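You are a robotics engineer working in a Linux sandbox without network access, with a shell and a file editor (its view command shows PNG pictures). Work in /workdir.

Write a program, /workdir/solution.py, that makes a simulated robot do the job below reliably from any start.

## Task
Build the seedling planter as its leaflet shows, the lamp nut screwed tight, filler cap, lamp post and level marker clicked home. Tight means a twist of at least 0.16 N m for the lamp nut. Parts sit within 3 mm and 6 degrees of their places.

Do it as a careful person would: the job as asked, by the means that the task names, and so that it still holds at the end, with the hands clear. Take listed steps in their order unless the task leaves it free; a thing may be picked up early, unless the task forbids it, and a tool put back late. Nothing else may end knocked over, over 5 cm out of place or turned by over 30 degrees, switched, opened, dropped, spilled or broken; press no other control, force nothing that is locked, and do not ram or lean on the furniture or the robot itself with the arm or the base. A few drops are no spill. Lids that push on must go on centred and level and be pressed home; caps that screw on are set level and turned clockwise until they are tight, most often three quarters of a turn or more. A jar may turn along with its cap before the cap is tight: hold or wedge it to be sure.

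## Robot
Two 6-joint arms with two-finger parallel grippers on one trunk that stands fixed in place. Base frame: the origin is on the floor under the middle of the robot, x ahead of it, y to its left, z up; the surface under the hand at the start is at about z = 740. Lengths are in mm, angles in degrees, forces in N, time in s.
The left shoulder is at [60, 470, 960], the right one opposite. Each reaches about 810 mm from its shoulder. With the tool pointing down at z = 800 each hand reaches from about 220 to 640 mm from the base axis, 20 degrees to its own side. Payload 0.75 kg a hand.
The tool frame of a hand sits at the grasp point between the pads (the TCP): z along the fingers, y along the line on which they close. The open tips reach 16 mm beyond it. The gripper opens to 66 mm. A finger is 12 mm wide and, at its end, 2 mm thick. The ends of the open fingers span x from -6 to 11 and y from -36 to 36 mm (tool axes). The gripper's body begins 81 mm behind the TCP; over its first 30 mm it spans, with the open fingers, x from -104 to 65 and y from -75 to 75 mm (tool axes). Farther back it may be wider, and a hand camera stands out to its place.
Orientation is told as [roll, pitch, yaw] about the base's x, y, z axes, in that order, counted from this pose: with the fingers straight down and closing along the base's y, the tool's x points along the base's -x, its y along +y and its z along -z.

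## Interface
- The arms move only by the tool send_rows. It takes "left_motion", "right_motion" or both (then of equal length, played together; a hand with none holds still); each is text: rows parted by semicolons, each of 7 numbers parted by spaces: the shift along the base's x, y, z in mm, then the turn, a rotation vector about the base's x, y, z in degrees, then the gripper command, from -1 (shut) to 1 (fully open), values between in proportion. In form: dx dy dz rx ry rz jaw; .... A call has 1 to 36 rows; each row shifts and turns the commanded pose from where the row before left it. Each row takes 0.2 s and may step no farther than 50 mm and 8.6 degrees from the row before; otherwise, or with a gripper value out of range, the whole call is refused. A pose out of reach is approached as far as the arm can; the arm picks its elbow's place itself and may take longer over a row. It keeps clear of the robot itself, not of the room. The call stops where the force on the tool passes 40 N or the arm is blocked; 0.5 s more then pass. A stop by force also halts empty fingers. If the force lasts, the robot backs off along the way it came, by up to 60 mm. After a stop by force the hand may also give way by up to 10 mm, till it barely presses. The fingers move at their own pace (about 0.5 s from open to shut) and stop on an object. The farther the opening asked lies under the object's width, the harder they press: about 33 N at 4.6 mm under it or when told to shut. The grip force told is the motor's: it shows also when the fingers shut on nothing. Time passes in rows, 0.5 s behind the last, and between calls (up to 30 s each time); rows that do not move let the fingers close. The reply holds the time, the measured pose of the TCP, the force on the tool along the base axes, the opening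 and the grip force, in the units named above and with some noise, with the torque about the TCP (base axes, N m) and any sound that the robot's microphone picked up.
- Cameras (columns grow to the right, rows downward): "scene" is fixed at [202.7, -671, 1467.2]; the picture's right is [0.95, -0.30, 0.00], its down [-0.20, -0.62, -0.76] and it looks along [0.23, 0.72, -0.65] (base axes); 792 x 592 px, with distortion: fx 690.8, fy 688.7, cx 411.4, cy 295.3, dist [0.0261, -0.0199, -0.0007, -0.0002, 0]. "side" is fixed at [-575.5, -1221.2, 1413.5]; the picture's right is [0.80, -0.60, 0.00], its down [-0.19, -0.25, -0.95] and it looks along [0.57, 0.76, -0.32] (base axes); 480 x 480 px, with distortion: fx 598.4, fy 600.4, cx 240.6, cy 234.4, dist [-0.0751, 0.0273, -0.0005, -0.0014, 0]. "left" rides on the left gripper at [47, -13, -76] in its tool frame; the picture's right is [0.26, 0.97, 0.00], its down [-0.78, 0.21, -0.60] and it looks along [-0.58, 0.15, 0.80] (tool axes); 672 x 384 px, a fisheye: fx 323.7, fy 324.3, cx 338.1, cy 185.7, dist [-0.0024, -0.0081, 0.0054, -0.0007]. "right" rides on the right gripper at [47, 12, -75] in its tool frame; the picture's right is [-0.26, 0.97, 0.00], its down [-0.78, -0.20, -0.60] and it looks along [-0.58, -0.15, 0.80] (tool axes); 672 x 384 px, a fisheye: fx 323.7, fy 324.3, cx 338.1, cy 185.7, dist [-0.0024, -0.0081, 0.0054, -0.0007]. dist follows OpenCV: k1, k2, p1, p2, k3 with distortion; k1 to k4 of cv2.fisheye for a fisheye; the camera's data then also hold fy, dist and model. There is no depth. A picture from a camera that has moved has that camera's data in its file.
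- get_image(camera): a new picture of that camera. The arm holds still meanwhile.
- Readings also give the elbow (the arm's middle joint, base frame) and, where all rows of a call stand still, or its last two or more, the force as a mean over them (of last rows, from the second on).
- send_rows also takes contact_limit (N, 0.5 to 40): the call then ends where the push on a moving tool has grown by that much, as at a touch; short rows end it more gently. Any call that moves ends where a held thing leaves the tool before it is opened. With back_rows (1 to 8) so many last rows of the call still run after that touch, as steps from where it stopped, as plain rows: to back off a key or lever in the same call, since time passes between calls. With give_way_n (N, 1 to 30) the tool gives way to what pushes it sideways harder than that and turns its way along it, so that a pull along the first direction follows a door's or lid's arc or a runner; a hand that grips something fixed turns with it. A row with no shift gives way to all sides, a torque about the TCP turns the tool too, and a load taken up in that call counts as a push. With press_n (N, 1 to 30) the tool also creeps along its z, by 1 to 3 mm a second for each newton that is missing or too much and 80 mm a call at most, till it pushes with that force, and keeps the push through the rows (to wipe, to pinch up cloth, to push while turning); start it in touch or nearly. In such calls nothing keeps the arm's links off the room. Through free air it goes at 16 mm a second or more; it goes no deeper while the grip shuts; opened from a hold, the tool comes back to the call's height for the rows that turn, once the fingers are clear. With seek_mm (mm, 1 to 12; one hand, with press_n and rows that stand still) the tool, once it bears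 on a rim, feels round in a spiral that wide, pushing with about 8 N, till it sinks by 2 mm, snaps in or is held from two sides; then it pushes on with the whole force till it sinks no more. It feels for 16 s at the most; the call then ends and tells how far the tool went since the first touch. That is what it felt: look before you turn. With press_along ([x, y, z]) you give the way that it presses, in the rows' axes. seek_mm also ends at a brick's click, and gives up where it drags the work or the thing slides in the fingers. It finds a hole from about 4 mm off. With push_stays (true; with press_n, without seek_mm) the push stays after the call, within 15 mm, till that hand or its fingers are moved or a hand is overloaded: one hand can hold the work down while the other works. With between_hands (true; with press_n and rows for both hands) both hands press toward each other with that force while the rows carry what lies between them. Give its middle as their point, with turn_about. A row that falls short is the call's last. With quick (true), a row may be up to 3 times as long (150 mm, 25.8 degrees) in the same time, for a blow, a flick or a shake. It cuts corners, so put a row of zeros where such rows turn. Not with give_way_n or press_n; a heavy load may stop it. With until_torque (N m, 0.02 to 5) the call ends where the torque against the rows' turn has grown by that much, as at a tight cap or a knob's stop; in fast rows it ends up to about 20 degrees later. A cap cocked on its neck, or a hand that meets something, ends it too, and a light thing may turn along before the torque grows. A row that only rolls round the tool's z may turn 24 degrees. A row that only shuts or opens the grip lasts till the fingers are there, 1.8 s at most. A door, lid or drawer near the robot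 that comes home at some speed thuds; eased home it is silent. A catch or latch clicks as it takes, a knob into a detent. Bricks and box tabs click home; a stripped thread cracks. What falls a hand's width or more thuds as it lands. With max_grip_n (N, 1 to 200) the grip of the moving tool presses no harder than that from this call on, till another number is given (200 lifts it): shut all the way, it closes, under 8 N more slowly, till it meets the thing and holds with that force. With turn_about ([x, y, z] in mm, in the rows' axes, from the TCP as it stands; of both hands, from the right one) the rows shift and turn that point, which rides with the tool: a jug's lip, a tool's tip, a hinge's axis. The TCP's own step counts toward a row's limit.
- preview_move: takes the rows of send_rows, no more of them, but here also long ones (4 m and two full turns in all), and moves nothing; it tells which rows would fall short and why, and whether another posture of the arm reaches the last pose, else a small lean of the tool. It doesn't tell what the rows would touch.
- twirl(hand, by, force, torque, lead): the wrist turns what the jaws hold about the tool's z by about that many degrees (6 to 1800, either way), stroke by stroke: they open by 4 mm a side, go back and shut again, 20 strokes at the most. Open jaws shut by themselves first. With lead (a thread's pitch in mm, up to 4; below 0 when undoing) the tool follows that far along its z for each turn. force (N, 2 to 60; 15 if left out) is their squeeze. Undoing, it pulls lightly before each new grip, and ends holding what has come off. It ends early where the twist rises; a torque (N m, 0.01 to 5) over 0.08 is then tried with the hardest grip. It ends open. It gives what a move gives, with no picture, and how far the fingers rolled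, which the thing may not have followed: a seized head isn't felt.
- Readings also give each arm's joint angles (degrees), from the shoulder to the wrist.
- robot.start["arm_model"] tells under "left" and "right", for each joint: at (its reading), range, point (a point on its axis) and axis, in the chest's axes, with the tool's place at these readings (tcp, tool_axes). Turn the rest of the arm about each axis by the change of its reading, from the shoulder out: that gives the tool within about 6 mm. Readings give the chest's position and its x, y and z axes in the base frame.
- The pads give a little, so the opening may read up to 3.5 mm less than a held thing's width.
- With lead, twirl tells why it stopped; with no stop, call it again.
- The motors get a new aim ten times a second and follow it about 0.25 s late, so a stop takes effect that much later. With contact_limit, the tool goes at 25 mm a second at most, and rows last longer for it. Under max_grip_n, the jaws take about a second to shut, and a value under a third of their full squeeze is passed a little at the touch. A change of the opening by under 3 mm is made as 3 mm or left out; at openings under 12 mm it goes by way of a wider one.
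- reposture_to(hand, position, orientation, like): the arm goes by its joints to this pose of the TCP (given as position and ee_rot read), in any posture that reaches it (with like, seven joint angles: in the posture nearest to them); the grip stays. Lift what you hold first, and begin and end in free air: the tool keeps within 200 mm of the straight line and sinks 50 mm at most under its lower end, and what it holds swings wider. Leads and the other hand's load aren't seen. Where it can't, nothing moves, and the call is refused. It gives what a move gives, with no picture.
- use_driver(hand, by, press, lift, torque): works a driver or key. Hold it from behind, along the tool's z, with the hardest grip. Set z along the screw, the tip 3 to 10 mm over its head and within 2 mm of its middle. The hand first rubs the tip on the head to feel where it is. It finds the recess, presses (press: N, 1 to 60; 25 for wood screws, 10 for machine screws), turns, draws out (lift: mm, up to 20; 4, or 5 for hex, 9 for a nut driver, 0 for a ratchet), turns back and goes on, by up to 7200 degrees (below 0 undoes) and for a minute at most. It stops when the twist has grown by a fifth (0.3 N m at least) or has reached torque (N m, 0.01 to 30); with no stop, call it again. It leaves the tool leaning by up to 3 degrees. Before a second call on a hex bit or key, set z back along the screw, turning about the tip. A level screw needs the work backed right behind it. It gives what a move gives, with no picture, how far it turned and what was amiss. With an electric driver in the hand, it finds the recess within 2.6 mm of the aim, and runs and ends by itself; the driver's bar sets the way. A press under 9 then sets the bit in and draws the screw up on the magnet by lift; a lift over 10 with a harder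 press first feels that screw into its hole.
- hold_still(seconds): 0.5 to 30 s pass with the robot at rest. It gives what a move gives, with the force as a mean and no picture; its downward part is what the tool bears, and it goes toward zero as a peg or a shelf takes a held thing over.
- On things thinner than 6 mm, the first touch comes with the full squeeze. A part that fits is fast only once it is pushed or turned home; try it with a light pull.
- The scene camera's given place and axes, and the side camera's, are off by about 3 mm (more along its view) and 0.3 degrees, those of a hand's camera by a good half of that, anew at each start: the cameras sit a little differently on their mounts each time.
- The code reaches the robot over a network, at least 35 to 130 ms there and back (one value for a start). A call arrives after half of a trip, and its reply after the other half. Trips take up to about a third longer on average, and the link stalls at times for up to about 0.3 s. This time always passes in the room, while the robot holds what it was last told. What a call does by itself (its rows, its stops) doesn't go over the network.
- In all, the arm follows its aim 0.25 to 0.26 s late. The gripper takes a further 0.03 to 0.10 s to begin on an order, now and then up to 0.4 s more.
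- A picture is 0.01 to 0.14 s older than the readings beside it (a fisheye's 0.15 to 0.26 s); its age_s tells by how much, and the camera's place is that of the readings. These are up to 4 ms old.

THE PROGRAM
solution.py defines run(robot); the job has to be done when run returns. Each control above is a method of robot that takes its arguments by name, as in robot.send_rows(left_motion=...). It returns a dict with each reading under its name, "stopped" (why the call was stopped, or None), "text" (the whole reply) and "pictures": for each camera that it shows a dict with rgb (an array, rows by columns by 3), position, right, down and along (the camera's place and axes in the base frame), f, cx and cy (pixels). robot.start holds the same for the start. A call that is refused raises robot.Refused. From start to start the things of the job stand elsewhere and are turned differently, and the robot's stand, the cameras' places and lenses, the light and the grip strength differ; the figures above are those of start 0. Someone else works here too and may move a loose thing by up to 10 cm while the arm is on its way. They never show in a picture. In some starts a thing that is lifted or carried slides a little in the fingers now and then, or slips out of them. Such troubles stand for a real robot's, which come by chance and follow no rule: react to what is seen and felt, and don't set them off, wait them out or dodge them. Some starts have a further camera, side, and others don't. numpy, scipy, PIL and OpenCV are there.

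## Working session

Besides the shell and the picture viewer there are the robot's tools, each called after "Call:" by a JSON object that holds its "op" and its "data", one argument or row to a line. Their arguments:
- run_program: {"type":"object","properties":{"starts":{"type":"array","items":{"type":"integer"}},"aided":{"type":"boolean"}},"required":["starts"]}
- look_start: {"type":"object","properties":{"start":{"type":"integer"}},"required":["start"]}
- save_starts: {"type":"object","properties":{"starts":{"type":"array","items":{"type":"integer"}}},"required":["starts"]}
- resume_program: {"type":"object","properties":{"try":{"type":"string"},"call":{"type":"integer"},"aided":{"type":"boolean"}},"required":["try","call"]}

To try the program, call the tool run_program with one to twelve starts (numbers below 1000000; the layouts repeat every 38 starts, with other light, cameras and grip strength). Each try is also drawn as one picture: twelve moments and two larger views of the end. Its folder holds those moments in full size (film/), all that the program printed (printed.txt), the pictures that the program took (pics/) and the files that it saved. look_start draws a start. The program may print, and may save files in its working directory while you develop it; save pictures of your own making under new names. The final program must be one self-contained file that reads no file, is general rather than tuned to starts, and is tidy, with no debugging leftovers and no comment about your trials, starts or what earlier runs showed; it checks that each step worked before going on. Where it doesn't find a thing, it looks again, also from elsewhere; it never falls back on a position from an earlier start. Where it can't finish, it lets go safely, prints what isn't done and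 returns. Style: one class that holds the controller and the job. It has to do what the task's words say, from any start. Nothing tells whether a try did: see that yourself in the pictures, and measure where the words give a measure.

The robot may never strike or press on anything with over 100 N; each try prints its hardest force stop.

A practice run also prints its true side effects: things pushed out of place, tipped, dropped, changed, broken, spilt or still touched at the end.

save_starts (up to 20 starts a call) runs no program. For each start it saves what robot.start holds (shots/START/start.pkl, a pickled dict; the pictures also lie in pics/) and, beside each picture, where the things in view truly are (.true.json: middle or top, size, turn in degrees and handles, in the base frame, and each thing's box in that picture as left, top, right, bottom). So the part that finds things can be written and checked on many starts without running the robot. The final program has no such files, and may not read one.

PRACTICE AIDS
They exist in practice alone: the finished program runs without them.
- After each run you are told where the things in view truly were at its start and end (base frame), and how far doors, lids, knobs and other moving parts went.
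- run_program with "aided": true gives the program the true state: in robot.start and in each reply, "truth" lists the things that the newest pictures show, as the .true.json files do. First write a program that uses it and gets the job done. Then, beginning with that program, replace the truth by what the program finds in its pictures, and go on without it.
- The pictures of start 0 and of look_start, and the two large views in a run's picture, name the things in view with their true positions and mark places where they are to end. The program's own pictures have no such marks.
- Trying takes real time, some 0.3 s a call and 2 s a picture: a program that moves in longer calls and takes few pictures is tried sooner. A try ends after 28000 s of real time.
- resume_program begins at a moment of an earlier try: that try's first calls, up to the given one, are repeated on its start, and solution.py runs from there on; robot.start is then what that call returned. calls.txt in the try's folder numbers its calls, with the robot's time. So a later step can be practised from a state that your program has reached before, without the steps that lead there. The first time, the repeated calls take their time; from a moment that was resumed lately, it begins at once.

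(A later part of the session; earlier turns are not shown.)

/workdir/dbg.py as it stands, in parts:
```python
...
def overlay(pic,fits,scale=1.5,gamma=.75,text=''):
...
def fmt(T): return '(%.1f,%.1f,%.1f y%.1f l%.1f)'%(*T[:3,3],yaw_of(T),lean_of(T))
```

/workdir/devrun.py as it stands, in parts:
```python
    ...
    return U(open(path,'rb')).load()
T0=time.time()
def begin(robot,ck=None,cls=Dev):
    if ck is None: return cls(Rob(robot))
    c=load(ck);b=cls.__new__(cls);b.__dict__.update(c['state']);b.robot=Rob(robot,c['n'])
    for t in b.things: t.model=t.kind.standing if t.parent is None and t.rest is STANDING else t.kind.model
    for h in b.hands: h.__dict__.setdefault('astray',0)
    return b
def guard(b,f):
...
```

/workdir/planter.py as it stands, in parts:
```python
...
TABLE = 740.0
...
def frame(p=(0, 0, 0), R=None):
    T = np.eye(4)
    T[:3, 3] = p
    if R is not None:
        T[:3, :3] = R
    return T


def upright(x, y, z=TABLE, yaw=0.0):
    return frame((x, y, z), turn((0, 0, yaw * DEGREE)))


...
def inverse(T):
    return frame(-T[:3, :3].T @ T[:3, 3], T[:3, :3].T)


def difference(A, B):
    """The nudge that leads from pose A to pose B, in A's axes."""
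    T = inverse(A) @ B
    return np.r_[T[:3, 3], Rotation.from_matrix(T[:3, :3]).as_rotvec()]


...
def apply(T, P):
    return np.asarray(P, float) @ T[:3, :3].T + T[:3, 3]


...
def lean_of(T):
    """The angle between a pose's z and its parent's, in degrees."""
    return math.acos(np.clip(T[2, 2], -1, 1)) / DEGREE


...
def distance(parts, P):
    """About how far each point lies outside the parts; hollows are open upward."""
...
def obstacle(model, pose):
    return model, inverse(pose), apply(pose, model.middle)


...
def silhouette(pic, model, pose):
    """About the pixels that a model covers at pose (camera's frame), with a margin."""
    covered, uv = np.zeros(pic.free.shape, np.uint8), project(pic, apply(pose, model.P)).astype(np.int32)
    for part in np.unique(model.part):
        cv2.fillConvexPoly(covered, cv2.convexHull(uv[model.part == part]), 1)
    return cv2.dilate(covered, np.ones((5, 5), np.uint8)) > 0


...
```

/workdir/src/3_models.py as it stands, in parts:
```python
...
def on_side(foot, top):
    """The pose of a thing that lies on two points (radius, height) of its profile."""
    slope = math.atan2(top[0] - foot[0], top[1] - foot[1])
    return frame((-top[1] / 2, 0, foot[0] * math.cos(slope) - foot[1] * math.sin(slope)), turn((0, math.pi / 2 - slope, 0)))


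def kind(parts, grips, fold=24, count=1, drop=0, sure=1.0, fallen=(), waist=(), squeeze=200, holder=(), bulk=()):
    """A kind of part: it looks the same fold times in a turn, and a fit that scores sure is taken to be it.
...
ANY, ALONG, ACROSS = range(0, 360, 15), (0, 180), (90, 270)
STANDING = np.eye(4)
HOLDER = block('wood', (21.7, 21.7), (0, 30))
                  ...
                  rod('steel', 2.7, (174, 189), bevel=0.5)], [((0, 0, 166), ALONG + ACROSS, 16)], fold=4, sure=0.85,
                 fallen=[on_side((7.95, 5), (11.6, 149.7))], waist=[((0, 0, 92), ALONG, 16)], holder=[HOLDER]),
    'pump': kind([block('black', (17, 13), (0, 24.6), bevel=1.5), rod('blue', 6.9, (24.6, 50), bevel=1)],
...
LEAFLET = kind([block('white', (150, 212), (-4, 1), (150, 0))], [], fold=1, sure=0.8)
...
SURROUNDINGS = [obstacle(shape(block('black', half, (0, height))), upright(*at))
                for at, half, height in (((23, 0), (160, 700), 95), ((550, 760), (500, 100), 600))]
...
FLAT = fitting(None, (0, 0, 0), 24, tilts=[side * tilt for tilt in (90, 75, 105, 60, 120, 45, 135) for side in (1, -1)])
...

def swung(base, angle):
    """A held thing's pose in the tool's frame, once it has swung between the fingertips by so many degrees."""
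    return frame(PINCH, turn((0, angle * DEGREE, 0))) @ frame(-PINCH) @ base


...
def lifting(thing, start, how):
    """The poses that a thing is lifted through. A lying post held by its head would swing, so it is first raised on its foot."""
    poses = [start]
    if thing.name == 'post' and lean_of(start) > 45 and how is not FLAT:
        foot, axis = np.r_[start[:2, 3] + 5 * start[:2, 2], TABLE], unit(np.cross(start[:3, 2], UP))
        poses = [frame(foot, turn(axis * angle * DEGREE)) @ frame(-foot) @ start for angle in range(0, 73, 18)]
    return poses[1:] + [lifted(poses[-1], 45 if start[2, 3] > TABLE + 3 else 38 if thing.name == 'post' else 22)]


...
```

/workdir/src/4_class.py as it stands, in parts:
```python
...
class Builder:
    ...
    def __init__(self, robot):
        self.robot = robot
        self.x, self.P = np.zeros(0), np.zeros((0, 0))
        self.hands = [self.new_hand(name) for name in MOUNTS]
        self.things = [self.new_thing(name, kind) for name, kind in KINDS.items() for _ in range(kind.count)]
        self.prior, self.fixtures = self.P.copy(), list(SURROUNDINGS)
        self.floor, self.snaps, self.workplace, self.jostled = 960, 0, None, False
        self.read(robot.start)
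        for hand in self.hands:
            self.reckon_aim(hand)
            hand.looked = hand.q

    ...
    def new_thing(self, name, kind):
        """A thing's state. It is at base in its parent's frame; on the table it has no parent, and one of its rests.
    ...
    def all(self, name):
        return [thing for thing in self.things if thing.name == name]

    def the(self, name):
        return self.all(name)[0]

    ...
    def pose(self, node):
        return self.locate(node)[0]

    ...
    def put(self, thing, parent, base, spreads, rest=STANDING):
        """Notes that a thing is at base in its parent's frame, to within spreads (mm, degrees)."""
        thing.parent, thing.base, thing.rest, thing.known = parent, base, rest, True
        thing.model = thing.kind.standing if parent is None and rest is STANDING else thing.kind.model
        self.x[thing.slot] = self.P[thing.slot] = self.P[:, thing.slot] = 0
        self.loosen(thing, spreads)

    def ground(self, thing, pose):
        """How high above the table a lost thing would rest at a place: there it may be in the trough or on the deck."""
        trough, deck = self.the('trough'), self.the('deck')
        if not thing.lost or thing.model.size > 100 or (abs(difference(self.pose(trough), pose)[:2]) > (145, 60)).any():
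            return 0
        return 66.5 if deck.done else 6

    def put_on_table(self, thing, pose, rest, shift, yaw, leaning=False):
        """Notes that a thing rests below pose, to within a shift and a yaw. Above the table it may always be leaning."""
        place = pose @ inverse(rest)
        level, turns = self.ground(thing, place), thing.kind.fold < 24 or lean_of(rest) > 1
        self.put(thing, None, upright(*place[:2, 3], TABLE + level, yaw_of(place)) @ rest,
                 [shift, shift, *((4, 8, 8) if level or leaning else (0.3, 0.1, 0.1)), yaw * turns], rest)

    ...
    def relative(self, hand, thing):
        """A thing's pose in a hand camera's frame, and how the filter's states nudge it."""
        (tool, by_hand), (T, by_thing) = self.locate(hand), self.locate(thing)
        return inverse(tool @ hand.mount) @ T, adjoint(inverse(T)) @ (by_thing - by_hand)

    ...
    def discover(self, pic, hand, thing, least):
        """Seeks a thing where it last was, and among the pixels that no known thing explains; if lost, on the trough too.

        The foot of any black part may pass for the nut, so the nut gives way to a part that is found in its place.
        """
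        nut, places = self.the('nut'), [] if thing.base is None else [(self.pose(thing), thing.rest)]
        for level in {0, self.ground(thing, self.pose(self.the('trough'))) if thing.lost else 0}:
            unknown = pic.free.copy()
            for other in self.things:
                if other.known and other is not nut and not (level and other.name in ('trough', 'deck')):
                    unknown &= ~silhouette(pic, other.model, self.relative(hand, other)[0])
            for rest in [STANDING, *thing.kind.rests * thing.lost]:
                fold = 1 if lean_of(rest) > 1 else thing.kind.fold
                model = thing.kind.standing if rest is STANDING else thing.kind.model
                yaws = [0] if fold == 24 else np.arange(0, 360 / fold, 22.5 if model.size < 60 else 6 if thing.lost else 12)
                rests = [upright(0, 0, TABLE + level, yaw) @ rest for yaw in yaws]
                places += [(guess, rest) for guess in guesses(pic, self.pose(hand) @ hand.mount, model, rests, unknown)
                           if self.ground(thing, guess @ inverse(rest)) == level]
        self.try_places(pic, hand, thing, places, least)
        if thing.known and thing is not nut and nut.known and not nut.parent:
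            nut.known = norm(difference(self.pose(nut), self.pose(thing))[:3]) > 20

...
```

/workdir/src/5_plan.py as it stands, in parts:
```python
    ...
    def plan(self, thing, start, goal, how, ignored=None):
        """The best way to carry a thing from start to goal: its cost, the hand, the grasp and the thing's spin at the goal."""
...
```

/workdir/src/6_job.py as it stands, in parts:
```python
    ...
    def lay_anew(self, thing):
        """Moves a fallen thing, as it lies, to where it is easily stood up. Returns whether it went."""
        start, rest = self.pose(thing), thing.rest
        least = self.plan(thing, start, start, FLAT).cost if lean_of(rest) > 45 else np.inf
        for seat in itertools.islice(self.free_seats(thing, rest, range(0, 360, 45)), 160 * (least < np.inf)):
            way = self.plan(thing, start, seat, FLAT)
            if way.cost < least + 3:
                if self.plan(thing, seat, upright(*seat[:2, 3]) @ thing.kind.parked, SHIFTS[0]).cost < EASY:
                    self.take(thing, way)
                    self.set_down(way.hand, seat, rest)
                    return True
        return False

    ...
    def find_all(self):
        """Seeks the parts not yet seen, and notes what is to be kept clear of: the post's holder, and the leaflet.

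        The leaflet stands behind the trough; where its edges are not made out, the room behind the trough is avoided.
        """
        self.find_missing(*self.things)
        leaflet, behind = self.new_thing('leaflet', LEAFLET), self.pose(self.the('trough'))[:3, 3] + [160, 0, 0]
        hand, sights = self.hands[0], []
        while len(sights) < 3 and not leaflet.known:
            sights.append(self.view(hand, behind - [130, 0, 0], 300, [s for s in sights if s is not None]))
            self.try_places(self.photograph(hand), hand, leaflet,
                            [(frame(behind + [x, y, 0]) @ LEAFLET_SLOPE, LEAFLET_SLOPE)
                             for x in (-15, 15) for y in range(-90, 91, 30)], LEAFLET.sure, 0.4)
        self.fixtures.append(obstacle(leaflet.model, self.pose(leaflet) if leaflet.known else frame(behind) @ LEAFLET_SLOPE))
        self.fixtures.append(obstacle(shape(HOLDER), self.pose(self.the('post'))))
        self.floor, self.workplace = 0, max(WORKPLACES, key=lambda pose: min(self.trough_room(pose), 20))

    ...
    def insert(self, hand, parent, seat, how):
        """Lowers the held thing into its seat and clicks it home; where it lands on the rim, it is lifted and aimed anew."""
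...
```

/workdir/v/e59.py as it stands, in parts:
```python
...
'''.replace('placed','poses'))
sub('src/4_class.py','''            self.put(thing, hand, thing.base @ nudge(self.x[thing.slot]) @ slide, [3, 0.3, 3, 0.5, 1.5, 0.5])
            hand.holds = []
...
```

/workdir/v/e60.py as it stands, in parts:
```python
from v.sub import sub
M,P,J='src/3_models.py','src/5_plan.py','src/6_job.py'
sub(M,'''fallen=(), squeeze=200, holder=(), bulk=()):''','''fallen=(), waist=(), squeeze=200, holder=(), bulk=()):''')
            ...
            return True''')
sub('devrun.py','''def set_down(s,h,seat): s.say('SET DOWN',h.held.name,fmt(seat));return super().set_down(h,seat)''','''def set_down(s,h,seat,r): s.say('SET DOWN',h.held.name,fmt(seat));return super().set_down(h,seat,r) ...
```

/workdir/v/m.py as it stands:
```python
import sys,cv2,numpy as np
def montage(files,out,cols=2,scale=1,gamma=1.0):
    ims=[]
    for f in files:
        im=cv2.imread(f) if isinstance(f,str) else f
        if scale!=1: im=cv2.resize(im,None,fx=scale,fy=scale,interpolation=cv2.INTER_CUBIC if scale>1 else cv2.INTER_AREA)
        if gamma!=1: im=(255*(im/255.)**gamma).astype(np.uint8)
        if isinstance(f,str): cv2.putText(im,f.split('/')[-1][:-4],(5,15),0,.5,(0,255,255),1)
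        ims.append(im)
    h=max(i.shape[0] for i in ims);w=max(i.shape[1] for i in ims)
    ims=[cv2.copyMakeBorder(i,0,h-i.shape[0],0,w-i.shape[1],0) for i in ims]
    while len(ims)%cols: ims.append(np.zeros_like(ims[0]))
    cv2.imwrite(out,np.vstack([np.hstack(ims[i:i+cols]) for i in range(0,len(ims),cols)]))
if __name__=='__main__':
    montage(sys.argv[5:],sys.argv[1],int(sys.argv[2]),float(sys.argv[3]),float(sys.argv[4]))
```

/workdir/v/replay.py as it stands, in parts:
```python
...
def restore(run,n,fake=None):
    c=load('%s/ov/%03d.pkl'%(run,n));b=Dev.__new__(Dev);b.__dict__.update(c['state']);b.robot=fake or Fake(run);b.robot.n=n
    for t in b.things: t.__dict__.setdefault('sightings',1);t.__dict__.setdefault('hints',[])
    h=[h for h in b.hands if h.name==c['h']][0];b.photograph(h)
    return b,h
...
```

View /workdir/runs/045_start116/film.png

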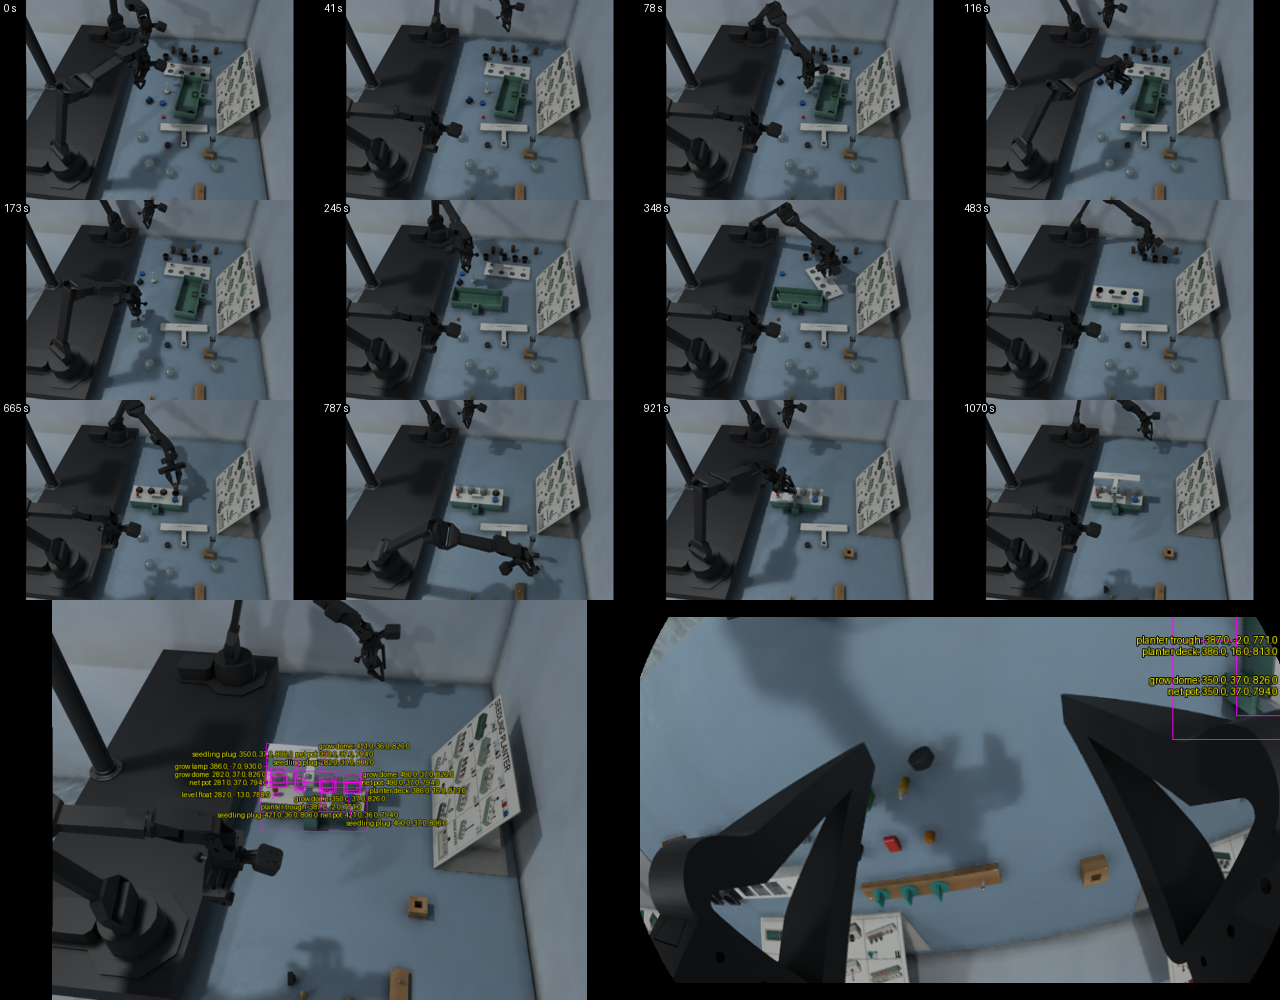

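```bash
cd /workdir; ls runs/045_start118/ov | grep jpg | awk -F. '$1>501' | head -3 | tr '\n' ' '; ls runs/045_start121/ov | grep jpg | awk -F. '$1>473' | head -3 | tr '\n' ' '; ls runs/045_start124/ov | grep jpg | awk -F. '$1>506' | head -3 | tr '\n' ' '; F=""; for a in 118:501 121:473 124:506; do k=${a%:*}; n=${a#*:}; for f in $(ls runs/045_start$k/ov | grep jpg | awk -F. -v n=$n '$1>n' | head -3); do F="$F runs/045_start$k/ov/$f"; done; done; python v/m.py v/a.png 3 0.66 1 $F
```

```text
504.jpg 506.jpg 508.jpg 476.jpg 479.jpg 481.jpg 509.jpg 511.jpg 513.jpg 
```

View /workdir/v/a.png

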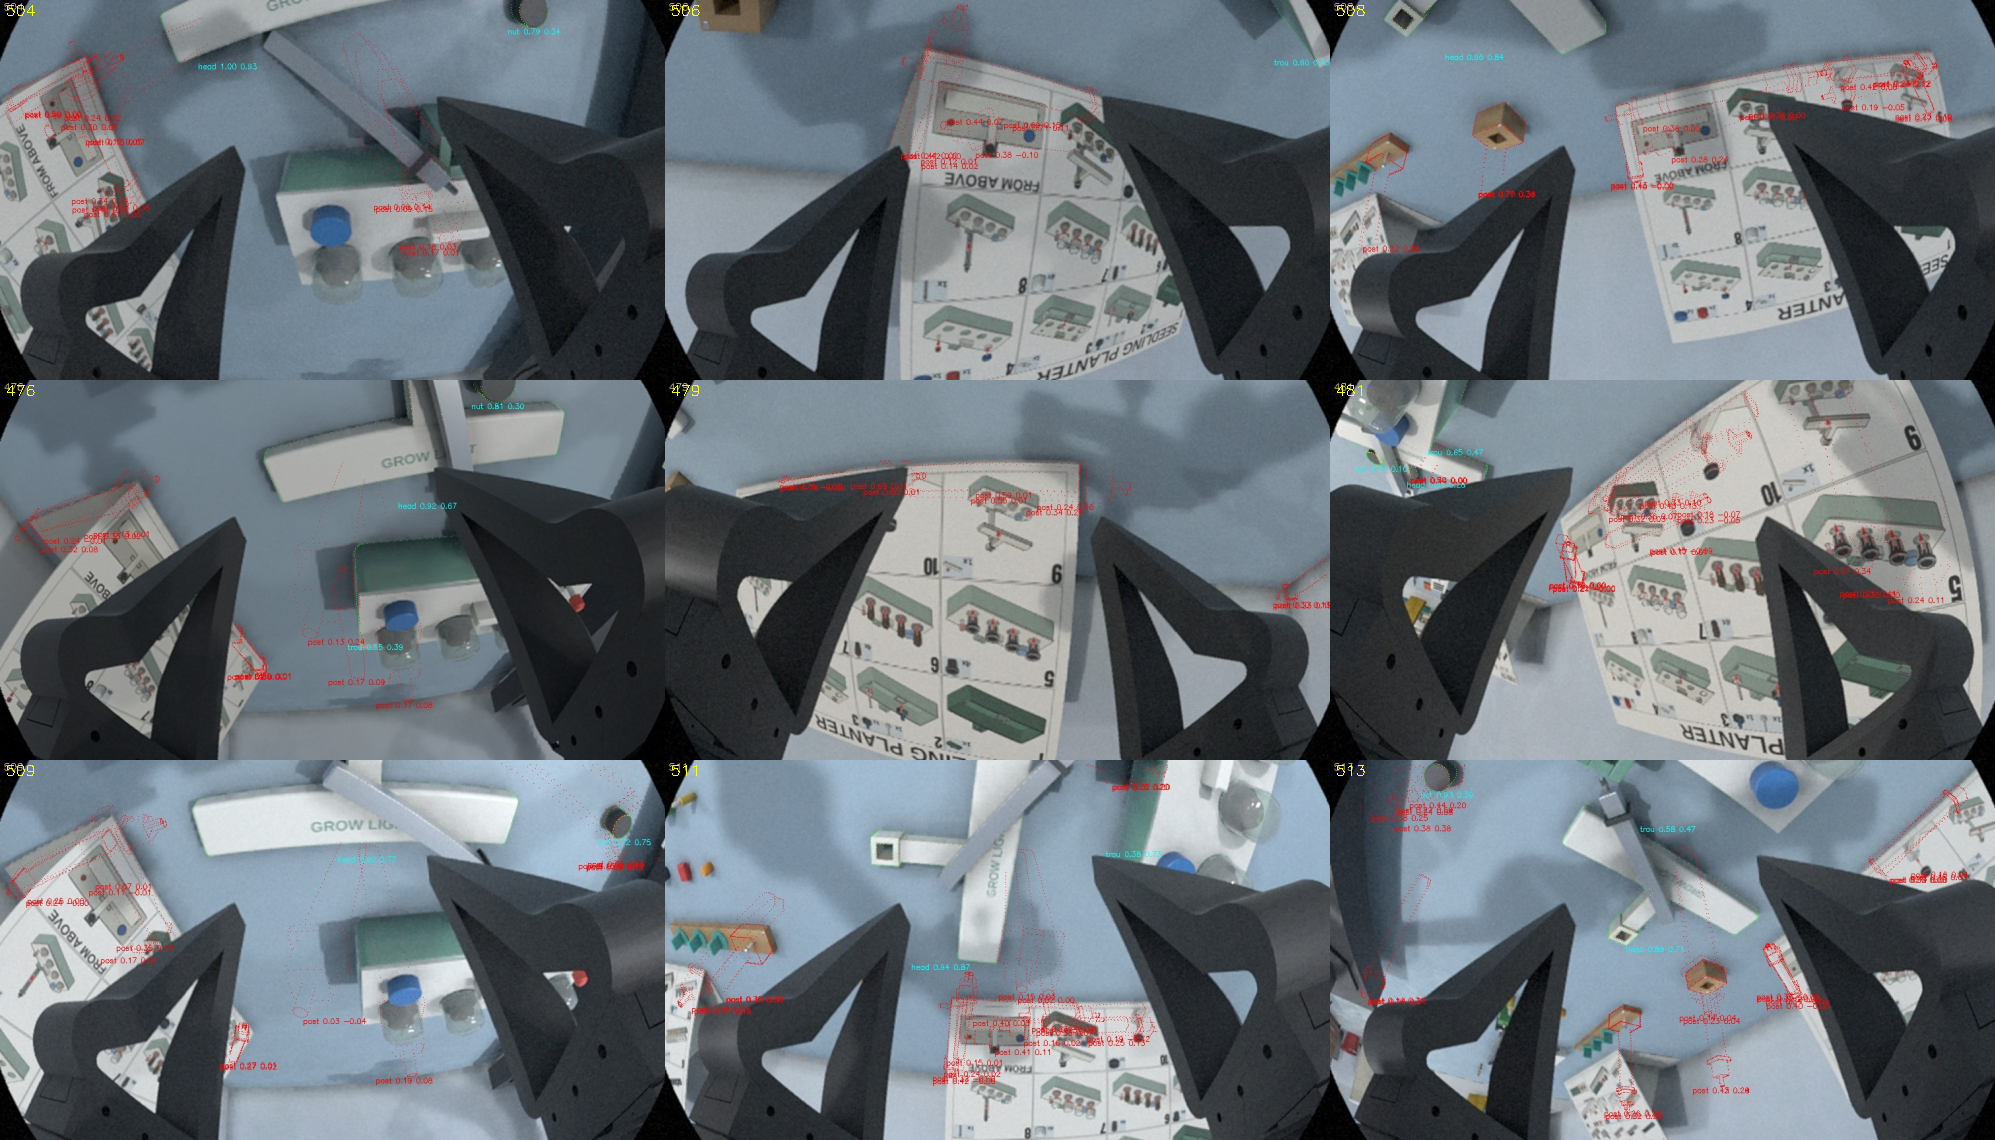

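```bash
cd /workdir; sed -n 110,248p src/1_geo.py; sed -n '/^def silhouette/,/^def guesses/p' src/2_eye.py; sed -n '/^def patches/,/^def guesses/p' src/2_eye.py | head -5; sed -n '/^def visible_edges/,/^def find_edges/p' src/2_eye.py
```

```text
def lathe(colour, profile, at=(0, 0), core=(0, 0)):
    """A body, or with colour None a hollow: a rising profile of (radius, height, bevel) swept round a rectangle."""
    profile = np.array([(*row, 0)[:3] for row in profile], float)
    at, core = np.array(at, float), np.array(core, float)
    half = core + profile[:, 0].max()
    return Bag(colour=colour, profile=profile, at=at, core=core,
               lo=np.r_[at - half, profile[0, 1]], hi=np.r_[at + half, profile[-1, 1]])


def rod(colour, radius, z, at=(0, 0), bevel=0.0):
    return lathe(colour, [(radius, z[0]), (radius, z[1], bevel)], at)


def block(colour, half, z, at=(0, 0), bevel=0.0):
    corner = max(bevel, 0.2)
    return lathe(colour, [(corner, z[0], bevel), (corner, z[1], bevel)], at, np.subtract(half, corner))


def filled(parts, P):
    """For each point the number (from 1) of the part that it lies in, else 0."""
    out = np.zeros(P.shape[:-1], int)
    x, y, z = P[..., 0], P[..., 1], P[..., 2]
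    for i, part in enumerate(parts):
        lo, hi = part.lo, part.hi
        hit = (z > lo[2]) & (z < hi[2]) & (x > lo[0]) & (x < hi[0]) & (y > lo[1]) & (y < hi[1])
        off = np.maximum(abs(np.c_[x[hit], y[hit]] - part.at) - part.core, 0)
        hit[hit] = np.hypot(*off.T) < np.interp(z[hit], part.profile[:, 1], part.profile[:, 0])
        out[hit] = i + 1 if part.colour else 0
    return out


def distance(parts, P):
    """About how far each point lies outside the parts; hollows are open upward."""
    out = np.full(len(P), np.inf)
    for part in parts:
        off = abs(P[:, :2] - part.at) - part.core
        side = np.hypot(*np.maximum(off, 0).T) + np.minimum(off.max(1), 0) - part.profile[:, 0].max()
        below = part.lo[2] - P[:, 2]
        if part.colour:
            end = np.maximum(below, P[:, 2] - part.hi[2])
            out = np.minimum(out, np.hypot(np.maximum(side, 0), np.maximum(end, 0)) + np.clip(side, end, None).clip(None, 0))
        else:
            out = np.maximum(out, -np.maximum(side, below))
    return out


def ring(part, radius):
    """Points round a part at that radius from its core, and their outward directions."""
    t = np.linspace(0, 2 * np.pi, int(np.clip(radius * 4.5, 20, 44)) * (radius > 2.5), endpoint=False) + 0.05
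    out = [np.c_[np.cos(t), np.sin(t)]]
    points = [np.sign(out[0]) * part.core]
    for a, b in ((0, 1), (1, 0)):
        n = int(min(part.core[b] / 1.2, 12 + part.core[b] / 5))
        along = np.outer((np.arange(n) * 2 + 1 - n) / max(n, 1), np.eye(2)[b] * part.core)
        for side in (-1, 1):
            out.append(np.tile(np.eye(2)[a] * side, (n, 1)))
            points.append(out[-1] * part.core + along)
    out = np.vstack(out)
    return part.at + np.vstack(points) + radius * out, out


def shape(*parts, bulk=()):
    """A thing's model: its parts, those of their edges that lie on its surface, and their flanks; bulk is only kept clear of."""
    edges, flanks = [], []
    for i, part in enumerate(parts):
        rz = part.profile[:, :2]
        steps = np.diff(np.vstack([[-1, rz[0, 1]], rz, [-1, rz[-1, 1]]]), axis=0)
        faces = unit(np.c_[steps[:, 1], -steps[:, 0]])
        for k, (radius, z, bevel) in enumerate(part.profile):
            P, out = ring(part, radius)
            one = np.ones((len(P), 1))
            if faces[k] @ faces[k + 1] < 0.9:
                edges.append(np.c_[P, z * one, out * faces[k, 0], one * faces[k, 1],
                                   out * faces[k + 1, 0], one * faces[k + 1, 1], bevel * one])
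            if k and part.colour and steps[k, 1] > 4:
                free = rz[k - 1, 1] + part.profile[k - 1, 2], z - bevel
                n = int(min((free[1] - free[0]) / 2.2, 30)) + 1
                for height in np.linspace(*free, 2 * n + 1)[1::2]:
                    for corner in np.unique(QUADRANTS * np.sign(part.core), axis=0):
                        flanks.append([*(part.at + corner * part.core), np.interp(height, rz[:, 1], rz[:, 0]), height,
                                       *faces[k], *corner, i])
    E = np.vstack(edges)
    around = QUADRANTS[:, :1] * E[:, None, 3:6] + QUADRANTS[:, 1:] * E[:, None, 6:9]
    inside = filled(parts, E[:, None, :3] + 0.3 * around)
    colours = np.array([0] + [COLOURS.index(p.colour or 'table') for p in parts])
    count = (inside > 0).sum(1)
    seam = (count == 3) & np.array([len(set(c)) > 2 for c in colours[inside]])
    keep = (count == 1) | seam
    E, inside, seam = E[keep], inside[keep], seam[keep]
    signs = np.where(seam[:, None], QUADRANTS[inside.argmin(1)], -QUADRANTS[inside.argmax(1)])
    lo, hi = np.min([p.lo for p in parts], 0), np.max([p.hi for p in parts], 0)
    return Bag(parts=parts, solids=(*parts, *bulk), colours=colours, lo=lo, hi=hi, middle=(lo + hi) / 2, size=norm(hi - lo) / 2,
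               P=E[:, :3], n1=E[:, 3:6] * signs[:, :1], n2=E[:, 6:9] * signs[:, 1:], bevel=E[:, 9] * ~seam, seam=seam,
               part=inside.max(1), flanks=np.tile(flanks, (2, 1)))


def obstacle(model, pose):
    return model, inverse(pose), apply(pose, model.middle)


def contour(model, eye):
    """The model's edges as seen from eye (in its own frame), hidden ones included."""
    view = unit(eye - model.P)
    a, b = (model.n1 * view).sum(1), (model.n2 * view).sum(1)
    outline = (a * b < 0) & ~model.seam
    across = unit(np.cross(np.cross(model.n1, model.n2), view))
    middle = unit(model.n1 + model.n2)
    across *= np.where((across * middle).sum(1) < 0, -1, 1)[:, None]
    bulge = np.where(outline[:, None], across, middle)
    P = model.P + model.bevel[:, None] * (bulge - model.n1 - model.n2)
    x, y, r, z, nr, nz, cx, cy, part = model.flanks.T
    cos = (r + nz / nr * (z - eye[2])) / (np.hypot(eye[0] - x, eye[1] - y) + 1e-6)
    t = np.arctan2(eye[1] - y, eye[0] - x) + np.arccos(np.clip(cos, -1, 1)) * np.repeat([-1, 1], len(x) // 2)
    c, s = np.cos(t), np.sin(t)
    normal = np.c_[nr * c, nr * s, nz]
    crease = (np.minimum(a, b) > 0.06) & (model.bevel < 1.6)
    return Bag(P=np.vstack([P, np.c_[x + r * c, y + r * s, z]]), across=np.vstack([across, normal]),
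               lift=np.vstack([0.6 * bulge + 0.5 * model.bevel[:, None] * middle, 0.6 * normal]),
               outline=np.r_[outline, np.ones(len(x), bool)], part=np.r_[model.part, part.astype(int) + 1],
               seen=np.r_[outline | crease, (abs(cos) < 0.97) & (c * cx >= 0) & (s * cy >= 0)])


def pierced(model, A, B):
    """For the lines from the points A to B: the first part of the model that each meets (from 1), else 0."""
    d = B - A + 1e-9
    t0, t1 = (model.lo - A) / d, (model.hi - A) / d
    near = np.clip(np.minimum(t0, t1).max(1), 0, 1)
    far = np.clip(np.maximum(t0, t1).min(1), 0, 1)
    hit = np.flatnonzero(far > near)
    out = np.zeros(len(A), int)
    if len(hit):
        n = int(np.clip(model.size, 20, 56))
        t = near[hit, None] + (far - near)[hit, None] * ((np.arange(n) + 0.5) / n) ** 1.3
        inside = filled(model.parts, A[hit, None] + t[..., None] * d[hit, None])
        out[hit] = inside[np.arange(len(hit)), (inside > 0).argmax(1)]
    return out


def silhouette(pic, model, pose):
    """About the pixels that a model covers at pose (camera's frame), with a margin."""
    covered, uv = np.zeros(pic.free.shape, np.uint8), project(pic, apply(pose, model.P)).astype(np.int32)
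    for part in np.unique(model.part):
        cv2.fillConvexPoly(covered, cv2.convexHull(uv[model.part == part]), 1)
    return cv2.dilate(covered, np.ones((5, 5), np.uint8)) > 0


def grain(pic):
    """The direction of the edge at each pixel, as a doubled angle, so that it is the same in any light."""
    level = np.log(cv2.GaussianBlur(pic.rgb, (0, 0), 1.2) + np.float32(8))
    slope = cv2.Sobel(level, -1, 1, 0) + 1j * cv2.Sobel(level, -1, 0, 1)
    doubled = (slope * slope).sum(2) / ((abs(slope) ** 2).sum(2) + 0.15)
    return np.dstack([doubled.real, doubled.imag]).astype(np.float32)


def unmoved(before, now):
    """Whether a patch of an earlier picture's grain fits the present grain best where it was."""
    fits = cv2.matchTemplate(np.pad(now, ((12, 12), (12, 12), (0, 0))), before, cv2.TM_CCORR)
    return fits[11:14, 11:14].max() >= max(fits.max(), 0.35 * (before ** 2).sum())


def patches(pic, camera, chance, height, cell, swell):
    """The likely pixels, cast onto a level plane: the middles of the cells of each connected patch."""
    rows, columns = np.nonzero(cv2.blur(chance, (3, 3))[::2, ::2] > 0.55)
    sight = rays(pic, 2.0 * np.c_[columns, rows]) @ camera[:3, :3].T
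    sight = sight[sight[:, 2] < -0.3]
    spots = camera[:2, 3] + sight[:, :2] * ((height - camera[2, 3]) / sight[:, 2:])
    grid = np.zeros((np.ptp(WORK_AREA, axis=0) // cell + 1).astype(int), np.uint8)
    grid[tuple(((spots[within(spots, WORK_AREA)] - WORK_AREA[0]) // cell).astype(int).T)] = 1
    count, labels = cv2.connectedComponents(cv2.dilate(grid, np.ones((2 * swell + 1,) * 2, np.uint8)))
    return [(np.argwhere(labels == k) + 0.5) * cell + WORK_AREA[0] for k in range(1, count)
            if 0.15 < grid[labels == k].sum() / 100]


def guesses(pic, camera, model, rests, unknown):
def patches(pic, camera, chance, height, cell, swell):
    """The likely pixels, cast onto a level plane: the middles of the cells of each connected patch."""
    rows, columns = np.nonzero(cv2.blur(chance, (3, 3))[::2, ::2] > 0.55)
    sight = rays(pic, 2.0 * np.c_[columns, rows]) @ camera[:3, :3].T
    sight = sight[sight[:, 2] < -0.3]
def visible_edges(pic, model, pose, others=()):
    """The seen edges of a model at pose (camera's frame) and the colours on both sides; others are (model, pose)."""
    eye = inverse(pose)[:3, 3]
    c = contour(model, eye)
    uv = project(pic, apply(pose, c.P))
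    start = c.P + c.lift
    bare = np.flatnonzero(c.seen)
    bare = bare[pierced(model, start[bare], eye) == 0]
    i = bare[pic.free[pixels(pic, uv[bare])]]
    end = start + 300 * unit(c.P - eye)
    behind = np.zeros(len(start), int)
    for other, place in others:
        there = inverse(place) @ pose
        i = i[pierced(other, apply(there, start[i]), apply(there, eye)) == 0]
        hit = other.colours[pierced(other, apply(there, start[i]), apply(there, end[i]))]
        behind[i] = np.where(hit > 0, hit, behind[i])
    hit = model.colours[pierced(model, start[i], end[i])]
    inner, outer = model.colours[c.part[i]], np.where(hit > 0, hit, behind[i])
    return placed(pic, pose, Bag(P=c.P[i], across=c.across[i], inner=inner, outer=outer, outline=c.outline[i],
                                 border=c.outline[i] & (inner != outer), share=len(i) / max(len(bare), 1)))


def placed(pic, pose, edges):
    """Gives edges their pixels and normals at pose, and how far each moves along its normal with a nudge of the pose."""
    P, across = apply(pose, edges.P), edges.across @ pose[:3, :3].T
    edges.uv = project(pic, P)
    slope = (project(pic, P[:, None] + 0.01 * np.eye(3)) - edges.uv[:, None]) / 0.01
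    along = np.einsum('nij,ni->nj', slope, np.cross(across, P))
    normal = unit(np.c_[-along[:, 1], along[:, 0]])
    edges.normal = normal * np.sign(np.einsum('nij,ni,nj->n', slope, across, normal))[:, None]
    moves = np.einsum('nij,nj->ni', slope, edges.normal) @ pose[:3, :3]
    edges.moves = np.c_[moves, np.cross(edges.P, moves)]
    return edges


def find_edges(pic, edges, reach):
```

```bash
cd /workdir; cat > v/e61.py <<'E'
from v.sub import sub
M,C,P,J='src/3_models.py','src/4_class.py','src/5_plan.py','src/6_job.py'
sub(M,'''                 fallen=[on_side((7.95, 5), (11.6, 149.7))], waist=[((0, 0, 92), ALONG, 16)], holder=[HOLDER]),''',
'''                 fallen=[on_side((7.95, 5), (11.6, 149.7)), on_side((7.95, 5), (75, 149.7))],
                 waist=[((0, 0, z), ALONG, 16) for z in (92, 108, 76, 124, 60, 138, 45)], holder=[HOLDER]),''')
sub(M,'''for angle in range(0, 73, 18)]''','''for angle in angles]''')
sub(M,'''        poses = [frame(foot, turn''','''        angles = np.linspace(0, lean_of(start) - 17, 5)
        poses = [frame(foot, turn''')
sub(J,'''        start, rest = self.pose(thing), thing.rest
        least = self.plan(thing, start, start, FLAT).cost if lean_of(rest) > 45 else np.inf
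        for seat in''','''        if lean_of(thing.rest) < 45:
            return False
        start, rest = self.pose(thing), thing.rest if lean_of(thing.rest) > 75 else thing.kind.rests[0]
        least = self.plan(thing, start, start, FLAT).cost
        for seat in''')
sub(C,'''        thing.model = thing.kind.standing if parent is None and rest is STANDING else thing.kind.model
''','''        thing.model = model_of(thing, rest) if parent is None else thing.kind.model
''')
sub(C,'''    def ground(self, thing, pose):
        """How high above the table a lost thing would rest at a place: there it may be in the trough or on the deck."""
        trough, deck = self.the('trough'), self.the('deck')
        if not thing.lost or thing.model.size > 100 or (abs(difference(self.pose(trough), pose)[:2]) > (145, 60)).any():
            return 0
        return 66.5 if deck.done else 6
''','''    def supports(self, thing):
        """The large parts on the table that a lost small one may have come to rest on, and how high above the table."""
        levels = {'trough': 66.5 if self.the('deck').done else 6, 'deck': 10.5, 'head': 18.3}
        return [(other, levels[other.name]) for other in self.things
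                if other.name in levels and other.known and not other.parent and thing.lost and thing.model.size < 100]

    def ground(self, thing, place):
        """How high above the table a thing would rest at a place."""
        for other, level in self.supports(thing):
            bodies = [part for part in other.model.parts if part.colour]
            if distance(bodies, apply(inverse(self.pose(other)), [np.r_[place[:2, 3], TABLE + 9]]))[0] < 0:
                return level
        return 0
''')
sub(C,'''among the pixels that no known thing explains; if lost, on the trough too.''','''among the pixels that no known thing explains; if lost, on large parts too.''')
sub(C,'''        for level in {0, self.ground(thing, self.pose(self.the('trough'))) if thing.lost else 0}:
            unknown = pic.free.copy()
            for other in self.things:
                if other.known and other is not nut and not (level and other.name in ('trough', 'deck')):
                    unknown &= ~silhouette(pic, other.model, self.relative(hand, other)[0])
            for rest in [STANDING, *thing.kind.rests * thing.lost]:
                fold = 1 if lean_of(rest) > 1 else thing.kind.fold
                model = thing.kind.standing if rest is STANDING else thing.kind.model
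''','''        covers = [(other, silhouette(pic, other.model, self.relative(hand, other)[0]))
                  for other in self.things + self.scenery if other.known and other is not nut]
        for support, level in [(None, 0), *self.supports(thing)]:
            unknown = pic.free.copy()
            for other, cover in covers:
                if not support or other.name not in (support.name, 'deck'):
                    unknown &= ~cover
            for rest in [STANDING, *thing.kind.rests * thing.lost]:
                fold, model = 1 if lean_of(rest) > 1 else thing.kind.fold, model_of(thing, rest)
''')
sub(C,'''        self.prior, self.fixtures = self.P.copy(), list(SURROUNDINGS)''','''        self.prior, self.fixtures, self.scenery = self.P.copy(), list(SURROUNDINGS), []''')
sub(J,'''        self.fixtures.append(obstacle(leaflet.model''','''        self.scenery.append(leaflet)
        self.fixtures.append(obstacle(leaflet.model''')
sub(M,'''def swung(base, angle):''','''def model_of(thing, rest):
    """How a thing on the table shows; once it is lost its holder, which may be empty, no longer counts."""
    return thing.kind.standing if rest is STANDING and not thing.lost else thing.kind.model


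def swung(base, angle):''')
sub('devrun.py',"t.model=t.kind.standing if t.parent is None and t.rest is STANDING else t.kind.model","t.model=model_of(t,t.rest) if t.parent is None else t.kind.model")
sub('devrun.py',"    for h in b.hands: h.__dict__.setdefault('astray',0)","    for h in b.hands: h.__dict__.setdefault('astray',0)\n    patch(b)")
sub('devrun.py',"T0=time.time()","""def patch(b):
    if 'scenery' not in b.__dict__:
        b.scenery=[]
        if len(b.fixtures)>2: l=b.new_thing('leaflet',LEAFLET);b.put(l,None,inverse(b.fixtures[2][1]),[0]*6);b.scenery=[l]
T0=time.time()""")
sub('v/replay.py',"    h=[h for h in b.hands","    patch(b)\n    h=[h for h in b.hands")
E
PYTHONPATH=. python v/e61.py && ./build.sh
cat > v/t54.py <<'E'
"""re-seek a lost thing in saved looks: t54.py name run:from:count ..."""
import sys;sys.path.insert(0,'/workdir')
from v.replay import *
name=sys.argv[1]
def go(a):
    run,n=a;b,h=restore(run,n);t=[t for t in b.all(name) if not t.done][0];t.known=False;t.lost=True;t.hints=[];t.parent=None
    b.put_on_table(t,upright(300,600),t.kind.parked,20,0);t.known=False
    c=time.time();b.discover(b.pic,h,t,t.kind.sure)
    best=sorted([f for n_,f,o in b.fits],key=lambda f:-f.score)[:3]
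    cv2.imwrite('v/o_%s_%d.jpg'%(run[-3:],n),overlay(b.pic,[e for e in b.fits if e[2] or e[1].score>.6],text='%s %d'%(run[-3:],n)))
    return '%s %d %s %s | %s | hints %s %.0fs'%(run[-3:],n,t.known,fmt(b.pose(t)) if t.known else '',' '.join('%.2f/%.2f/%d/%.1f'%(f.support,f.contrast,f.count,f.share) for f in best),[tuple(x[:2].round().astype(int).tolist()) for x in t.hints[::-1][:3]],time.time()-c)
jobs=[]
for a in sys.argv[2:]:
    r,f,c=a.split(':');run='runs/'+r;ns=sorted(int(x[:-4]) for x in os.listdir(run+'/ov') if x.endswith('jpg'));jobs+=[(run,n) for n in [n for n in ns if n>int(f)][:int(c)]]
import multiprocessing as mp
for r in mp.Pool(2).imap(go,jobs): print(r,flush=True)
E
OMP_NUM_THREADS=1 python v/t54.py post 045_start118:501:3 045_start121:473:12 045_start124:506:8 045_start126:504:3 045_start115:508:3
```

```text
118 504 False  | 0.16/0.26/105/1.0 0.16/0.26/105/1.0 0.23/0.09/66/0.8 | hints [] 4s
118 506 False  |  | hints [] 2s
118 508 False  | 0.58/0.00/36/0.2 0.58/0.00/36/0.2 0.17/0.14/116/1.0 | hints [(526, -162), (526, -162)] 4s
121 476 False  | 0.28/0.40/111/0.9 0.28/0.40/111/0.9 0.33/-0.01/64/0.6 | hints [] 4s
121 479 False  | 0.26/0.21/97/0.8 0.30/0.13/81/0.6 0.25/0.16/106/0.9 | hints [] 2s
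121 481 False  |  | hints [] 2s
121 483 False  | 0.49/0.04/55/0.7 0.30/0.04/65/0.7 0.31/-0.01/102/1.0 | hints [] 2s
121 486 False  | 0.24/0.15/123/0.9 0.24/0.13/124/1.0 0.19/0.15/128/1.0 | hints [] 4s
121 488 False  | 0.12/0.79/77/0.5 0.13/0.75/77/0.5 0.13/0.70/79/0.5 | hints [] 4s
121 490 False  | 0.60/0.00/47/0.3 0.08/0.94/79/0.6 0.60/0.00/47/0.3 | hints [(464, -161), (462, -185), (464, -161)] 3s
121 492 False  | 0.33/-0.08/107/1.0 0.28/0.09/108/1.0 | hints [] 3s
121 494 False  | 0.14/0.09/105/1.0 0.09/0.15/124/1.0 0.11/0.00/129/1.0 | hints [] 3s
121 496 False  | 0.45/0.07/65/0.4 0.38/0.09/73/0.5 | hints [] 3s
121 498 False  | 0.21/0.39/86/0.6 0.12/0.56/86/0.6 0.24/0.04/93/0.9 | hints [] 5s
121 508 False  | 0.21/0.06/130/1.0 0.18/0.08/118/0.9 0.14/0.12/121/1.0 | hints [] 4s
124 509 False  | 0.31/0.11/59/0.6 0.17/0.34/50/0.4 0.17/0.23/29/0.3 | hints [] 3s
124 511 True (647.0,-177.7,758.7 y158.9 l61.3) | 0.70/0.33/123/1.0 0.70/0.33/123/1.0 0.35/0.30/37/0.4 | hints [] 5s
124 513 False  | 1.00/0.00/41/0.3 1.00/0.00/41/0.3 0.38/0.38/16/0.1 | hints [(448, -16), (448, -16), (340, -26)] 7s
124 515 False  | 0.25/-0.00/115/1.0 0.21/0.06/80/0.6 0.21/0.02/92/1.0 | hints [] 3s
124 517 False  | 0.28/0.03/114/1.0 0.20/-0.07/93/1.0 | hints [] 3s
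124 519 False  | 0.29/0.15/98/0.7 0.29/0.15/98/0.7 0.25/0.18/97/0.7 | hints [] 4s
124 521 False  | 0.17/0.83/130/1.0 0.44/0.11/49/0.6 0.17/0.83/130/1.0 | hints [(467, -126), (467, -126)] 6s
124 523 False  |  | hints [] 2s
126 507 False  | 0.31/0.08/97/0.8 0.32/0.07/102/0.8 0.29/0.11/91/0.7 | hints [] 3s
126 509 True (683.8,-296.2,740.1 y0.1 l0.0) | 0.59/0.86/133/1.0 0.57/0.86/133/1.0 0.48/0.73/133/1.0 | hints [] 3s
126 511 True (686.6,-295.1,740.0 y89.8 l0.0) | 0.64/0.79/106/1.0 0.65/0.79/106/1.0 0.48/0.78/107/1.0 | hints [] 5s
115 511 False  | 0.54/0.60/123/1.0 0.52/0.61/122/0.9 0.67/0.00/110/0.8 | hints [(499, -92), (499, -92), (422, -202)] 5s
115 513 True (581.5,-143.1,747.7 y149.9 l88.5) | 0.68/0.66/123/0.9 0.71/0.65/121/0.9 0.62/0.68/37/0.7 | hints [] 5s
115 515 True (581.2,-143.4,747.8 y149.8 l88.5) | 0.88/0.84/119/0.9 0.88/0.82/120/0.9 0.74/0.74/19/0.1 | hints [] 5s
```

```bash
cd /workdir; cat > v/t55.py <<'E'
import sys;sys.path.insert(0,'/workdir')
from v.replay import *
ims=[]
for a in sys.argv[1:]:
    r,n=a.split(':');b,h=restore('runs/045_start'+r,int(n));p=b.pic
    im=p.rgb[:,:,::-1].copy().astype(np.uint8);ch=(p.chance[STEEL]*255).astype(np.uint8)
    cv2.putText(im,a,(5,20),0,.6,(0,255,255),2)
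    ims.append(np.hstack([im,np.dstack([ch,(p.chance[COLOURS.index('black')]*255).astype(np.uint8)//2+ch//2,ch])]))
cv2.imwrite('v/a.png',np.vstack(ims))
E
python v/t55.py 118:504 124:511 121:488 124:521
```

```text
(no output)
```

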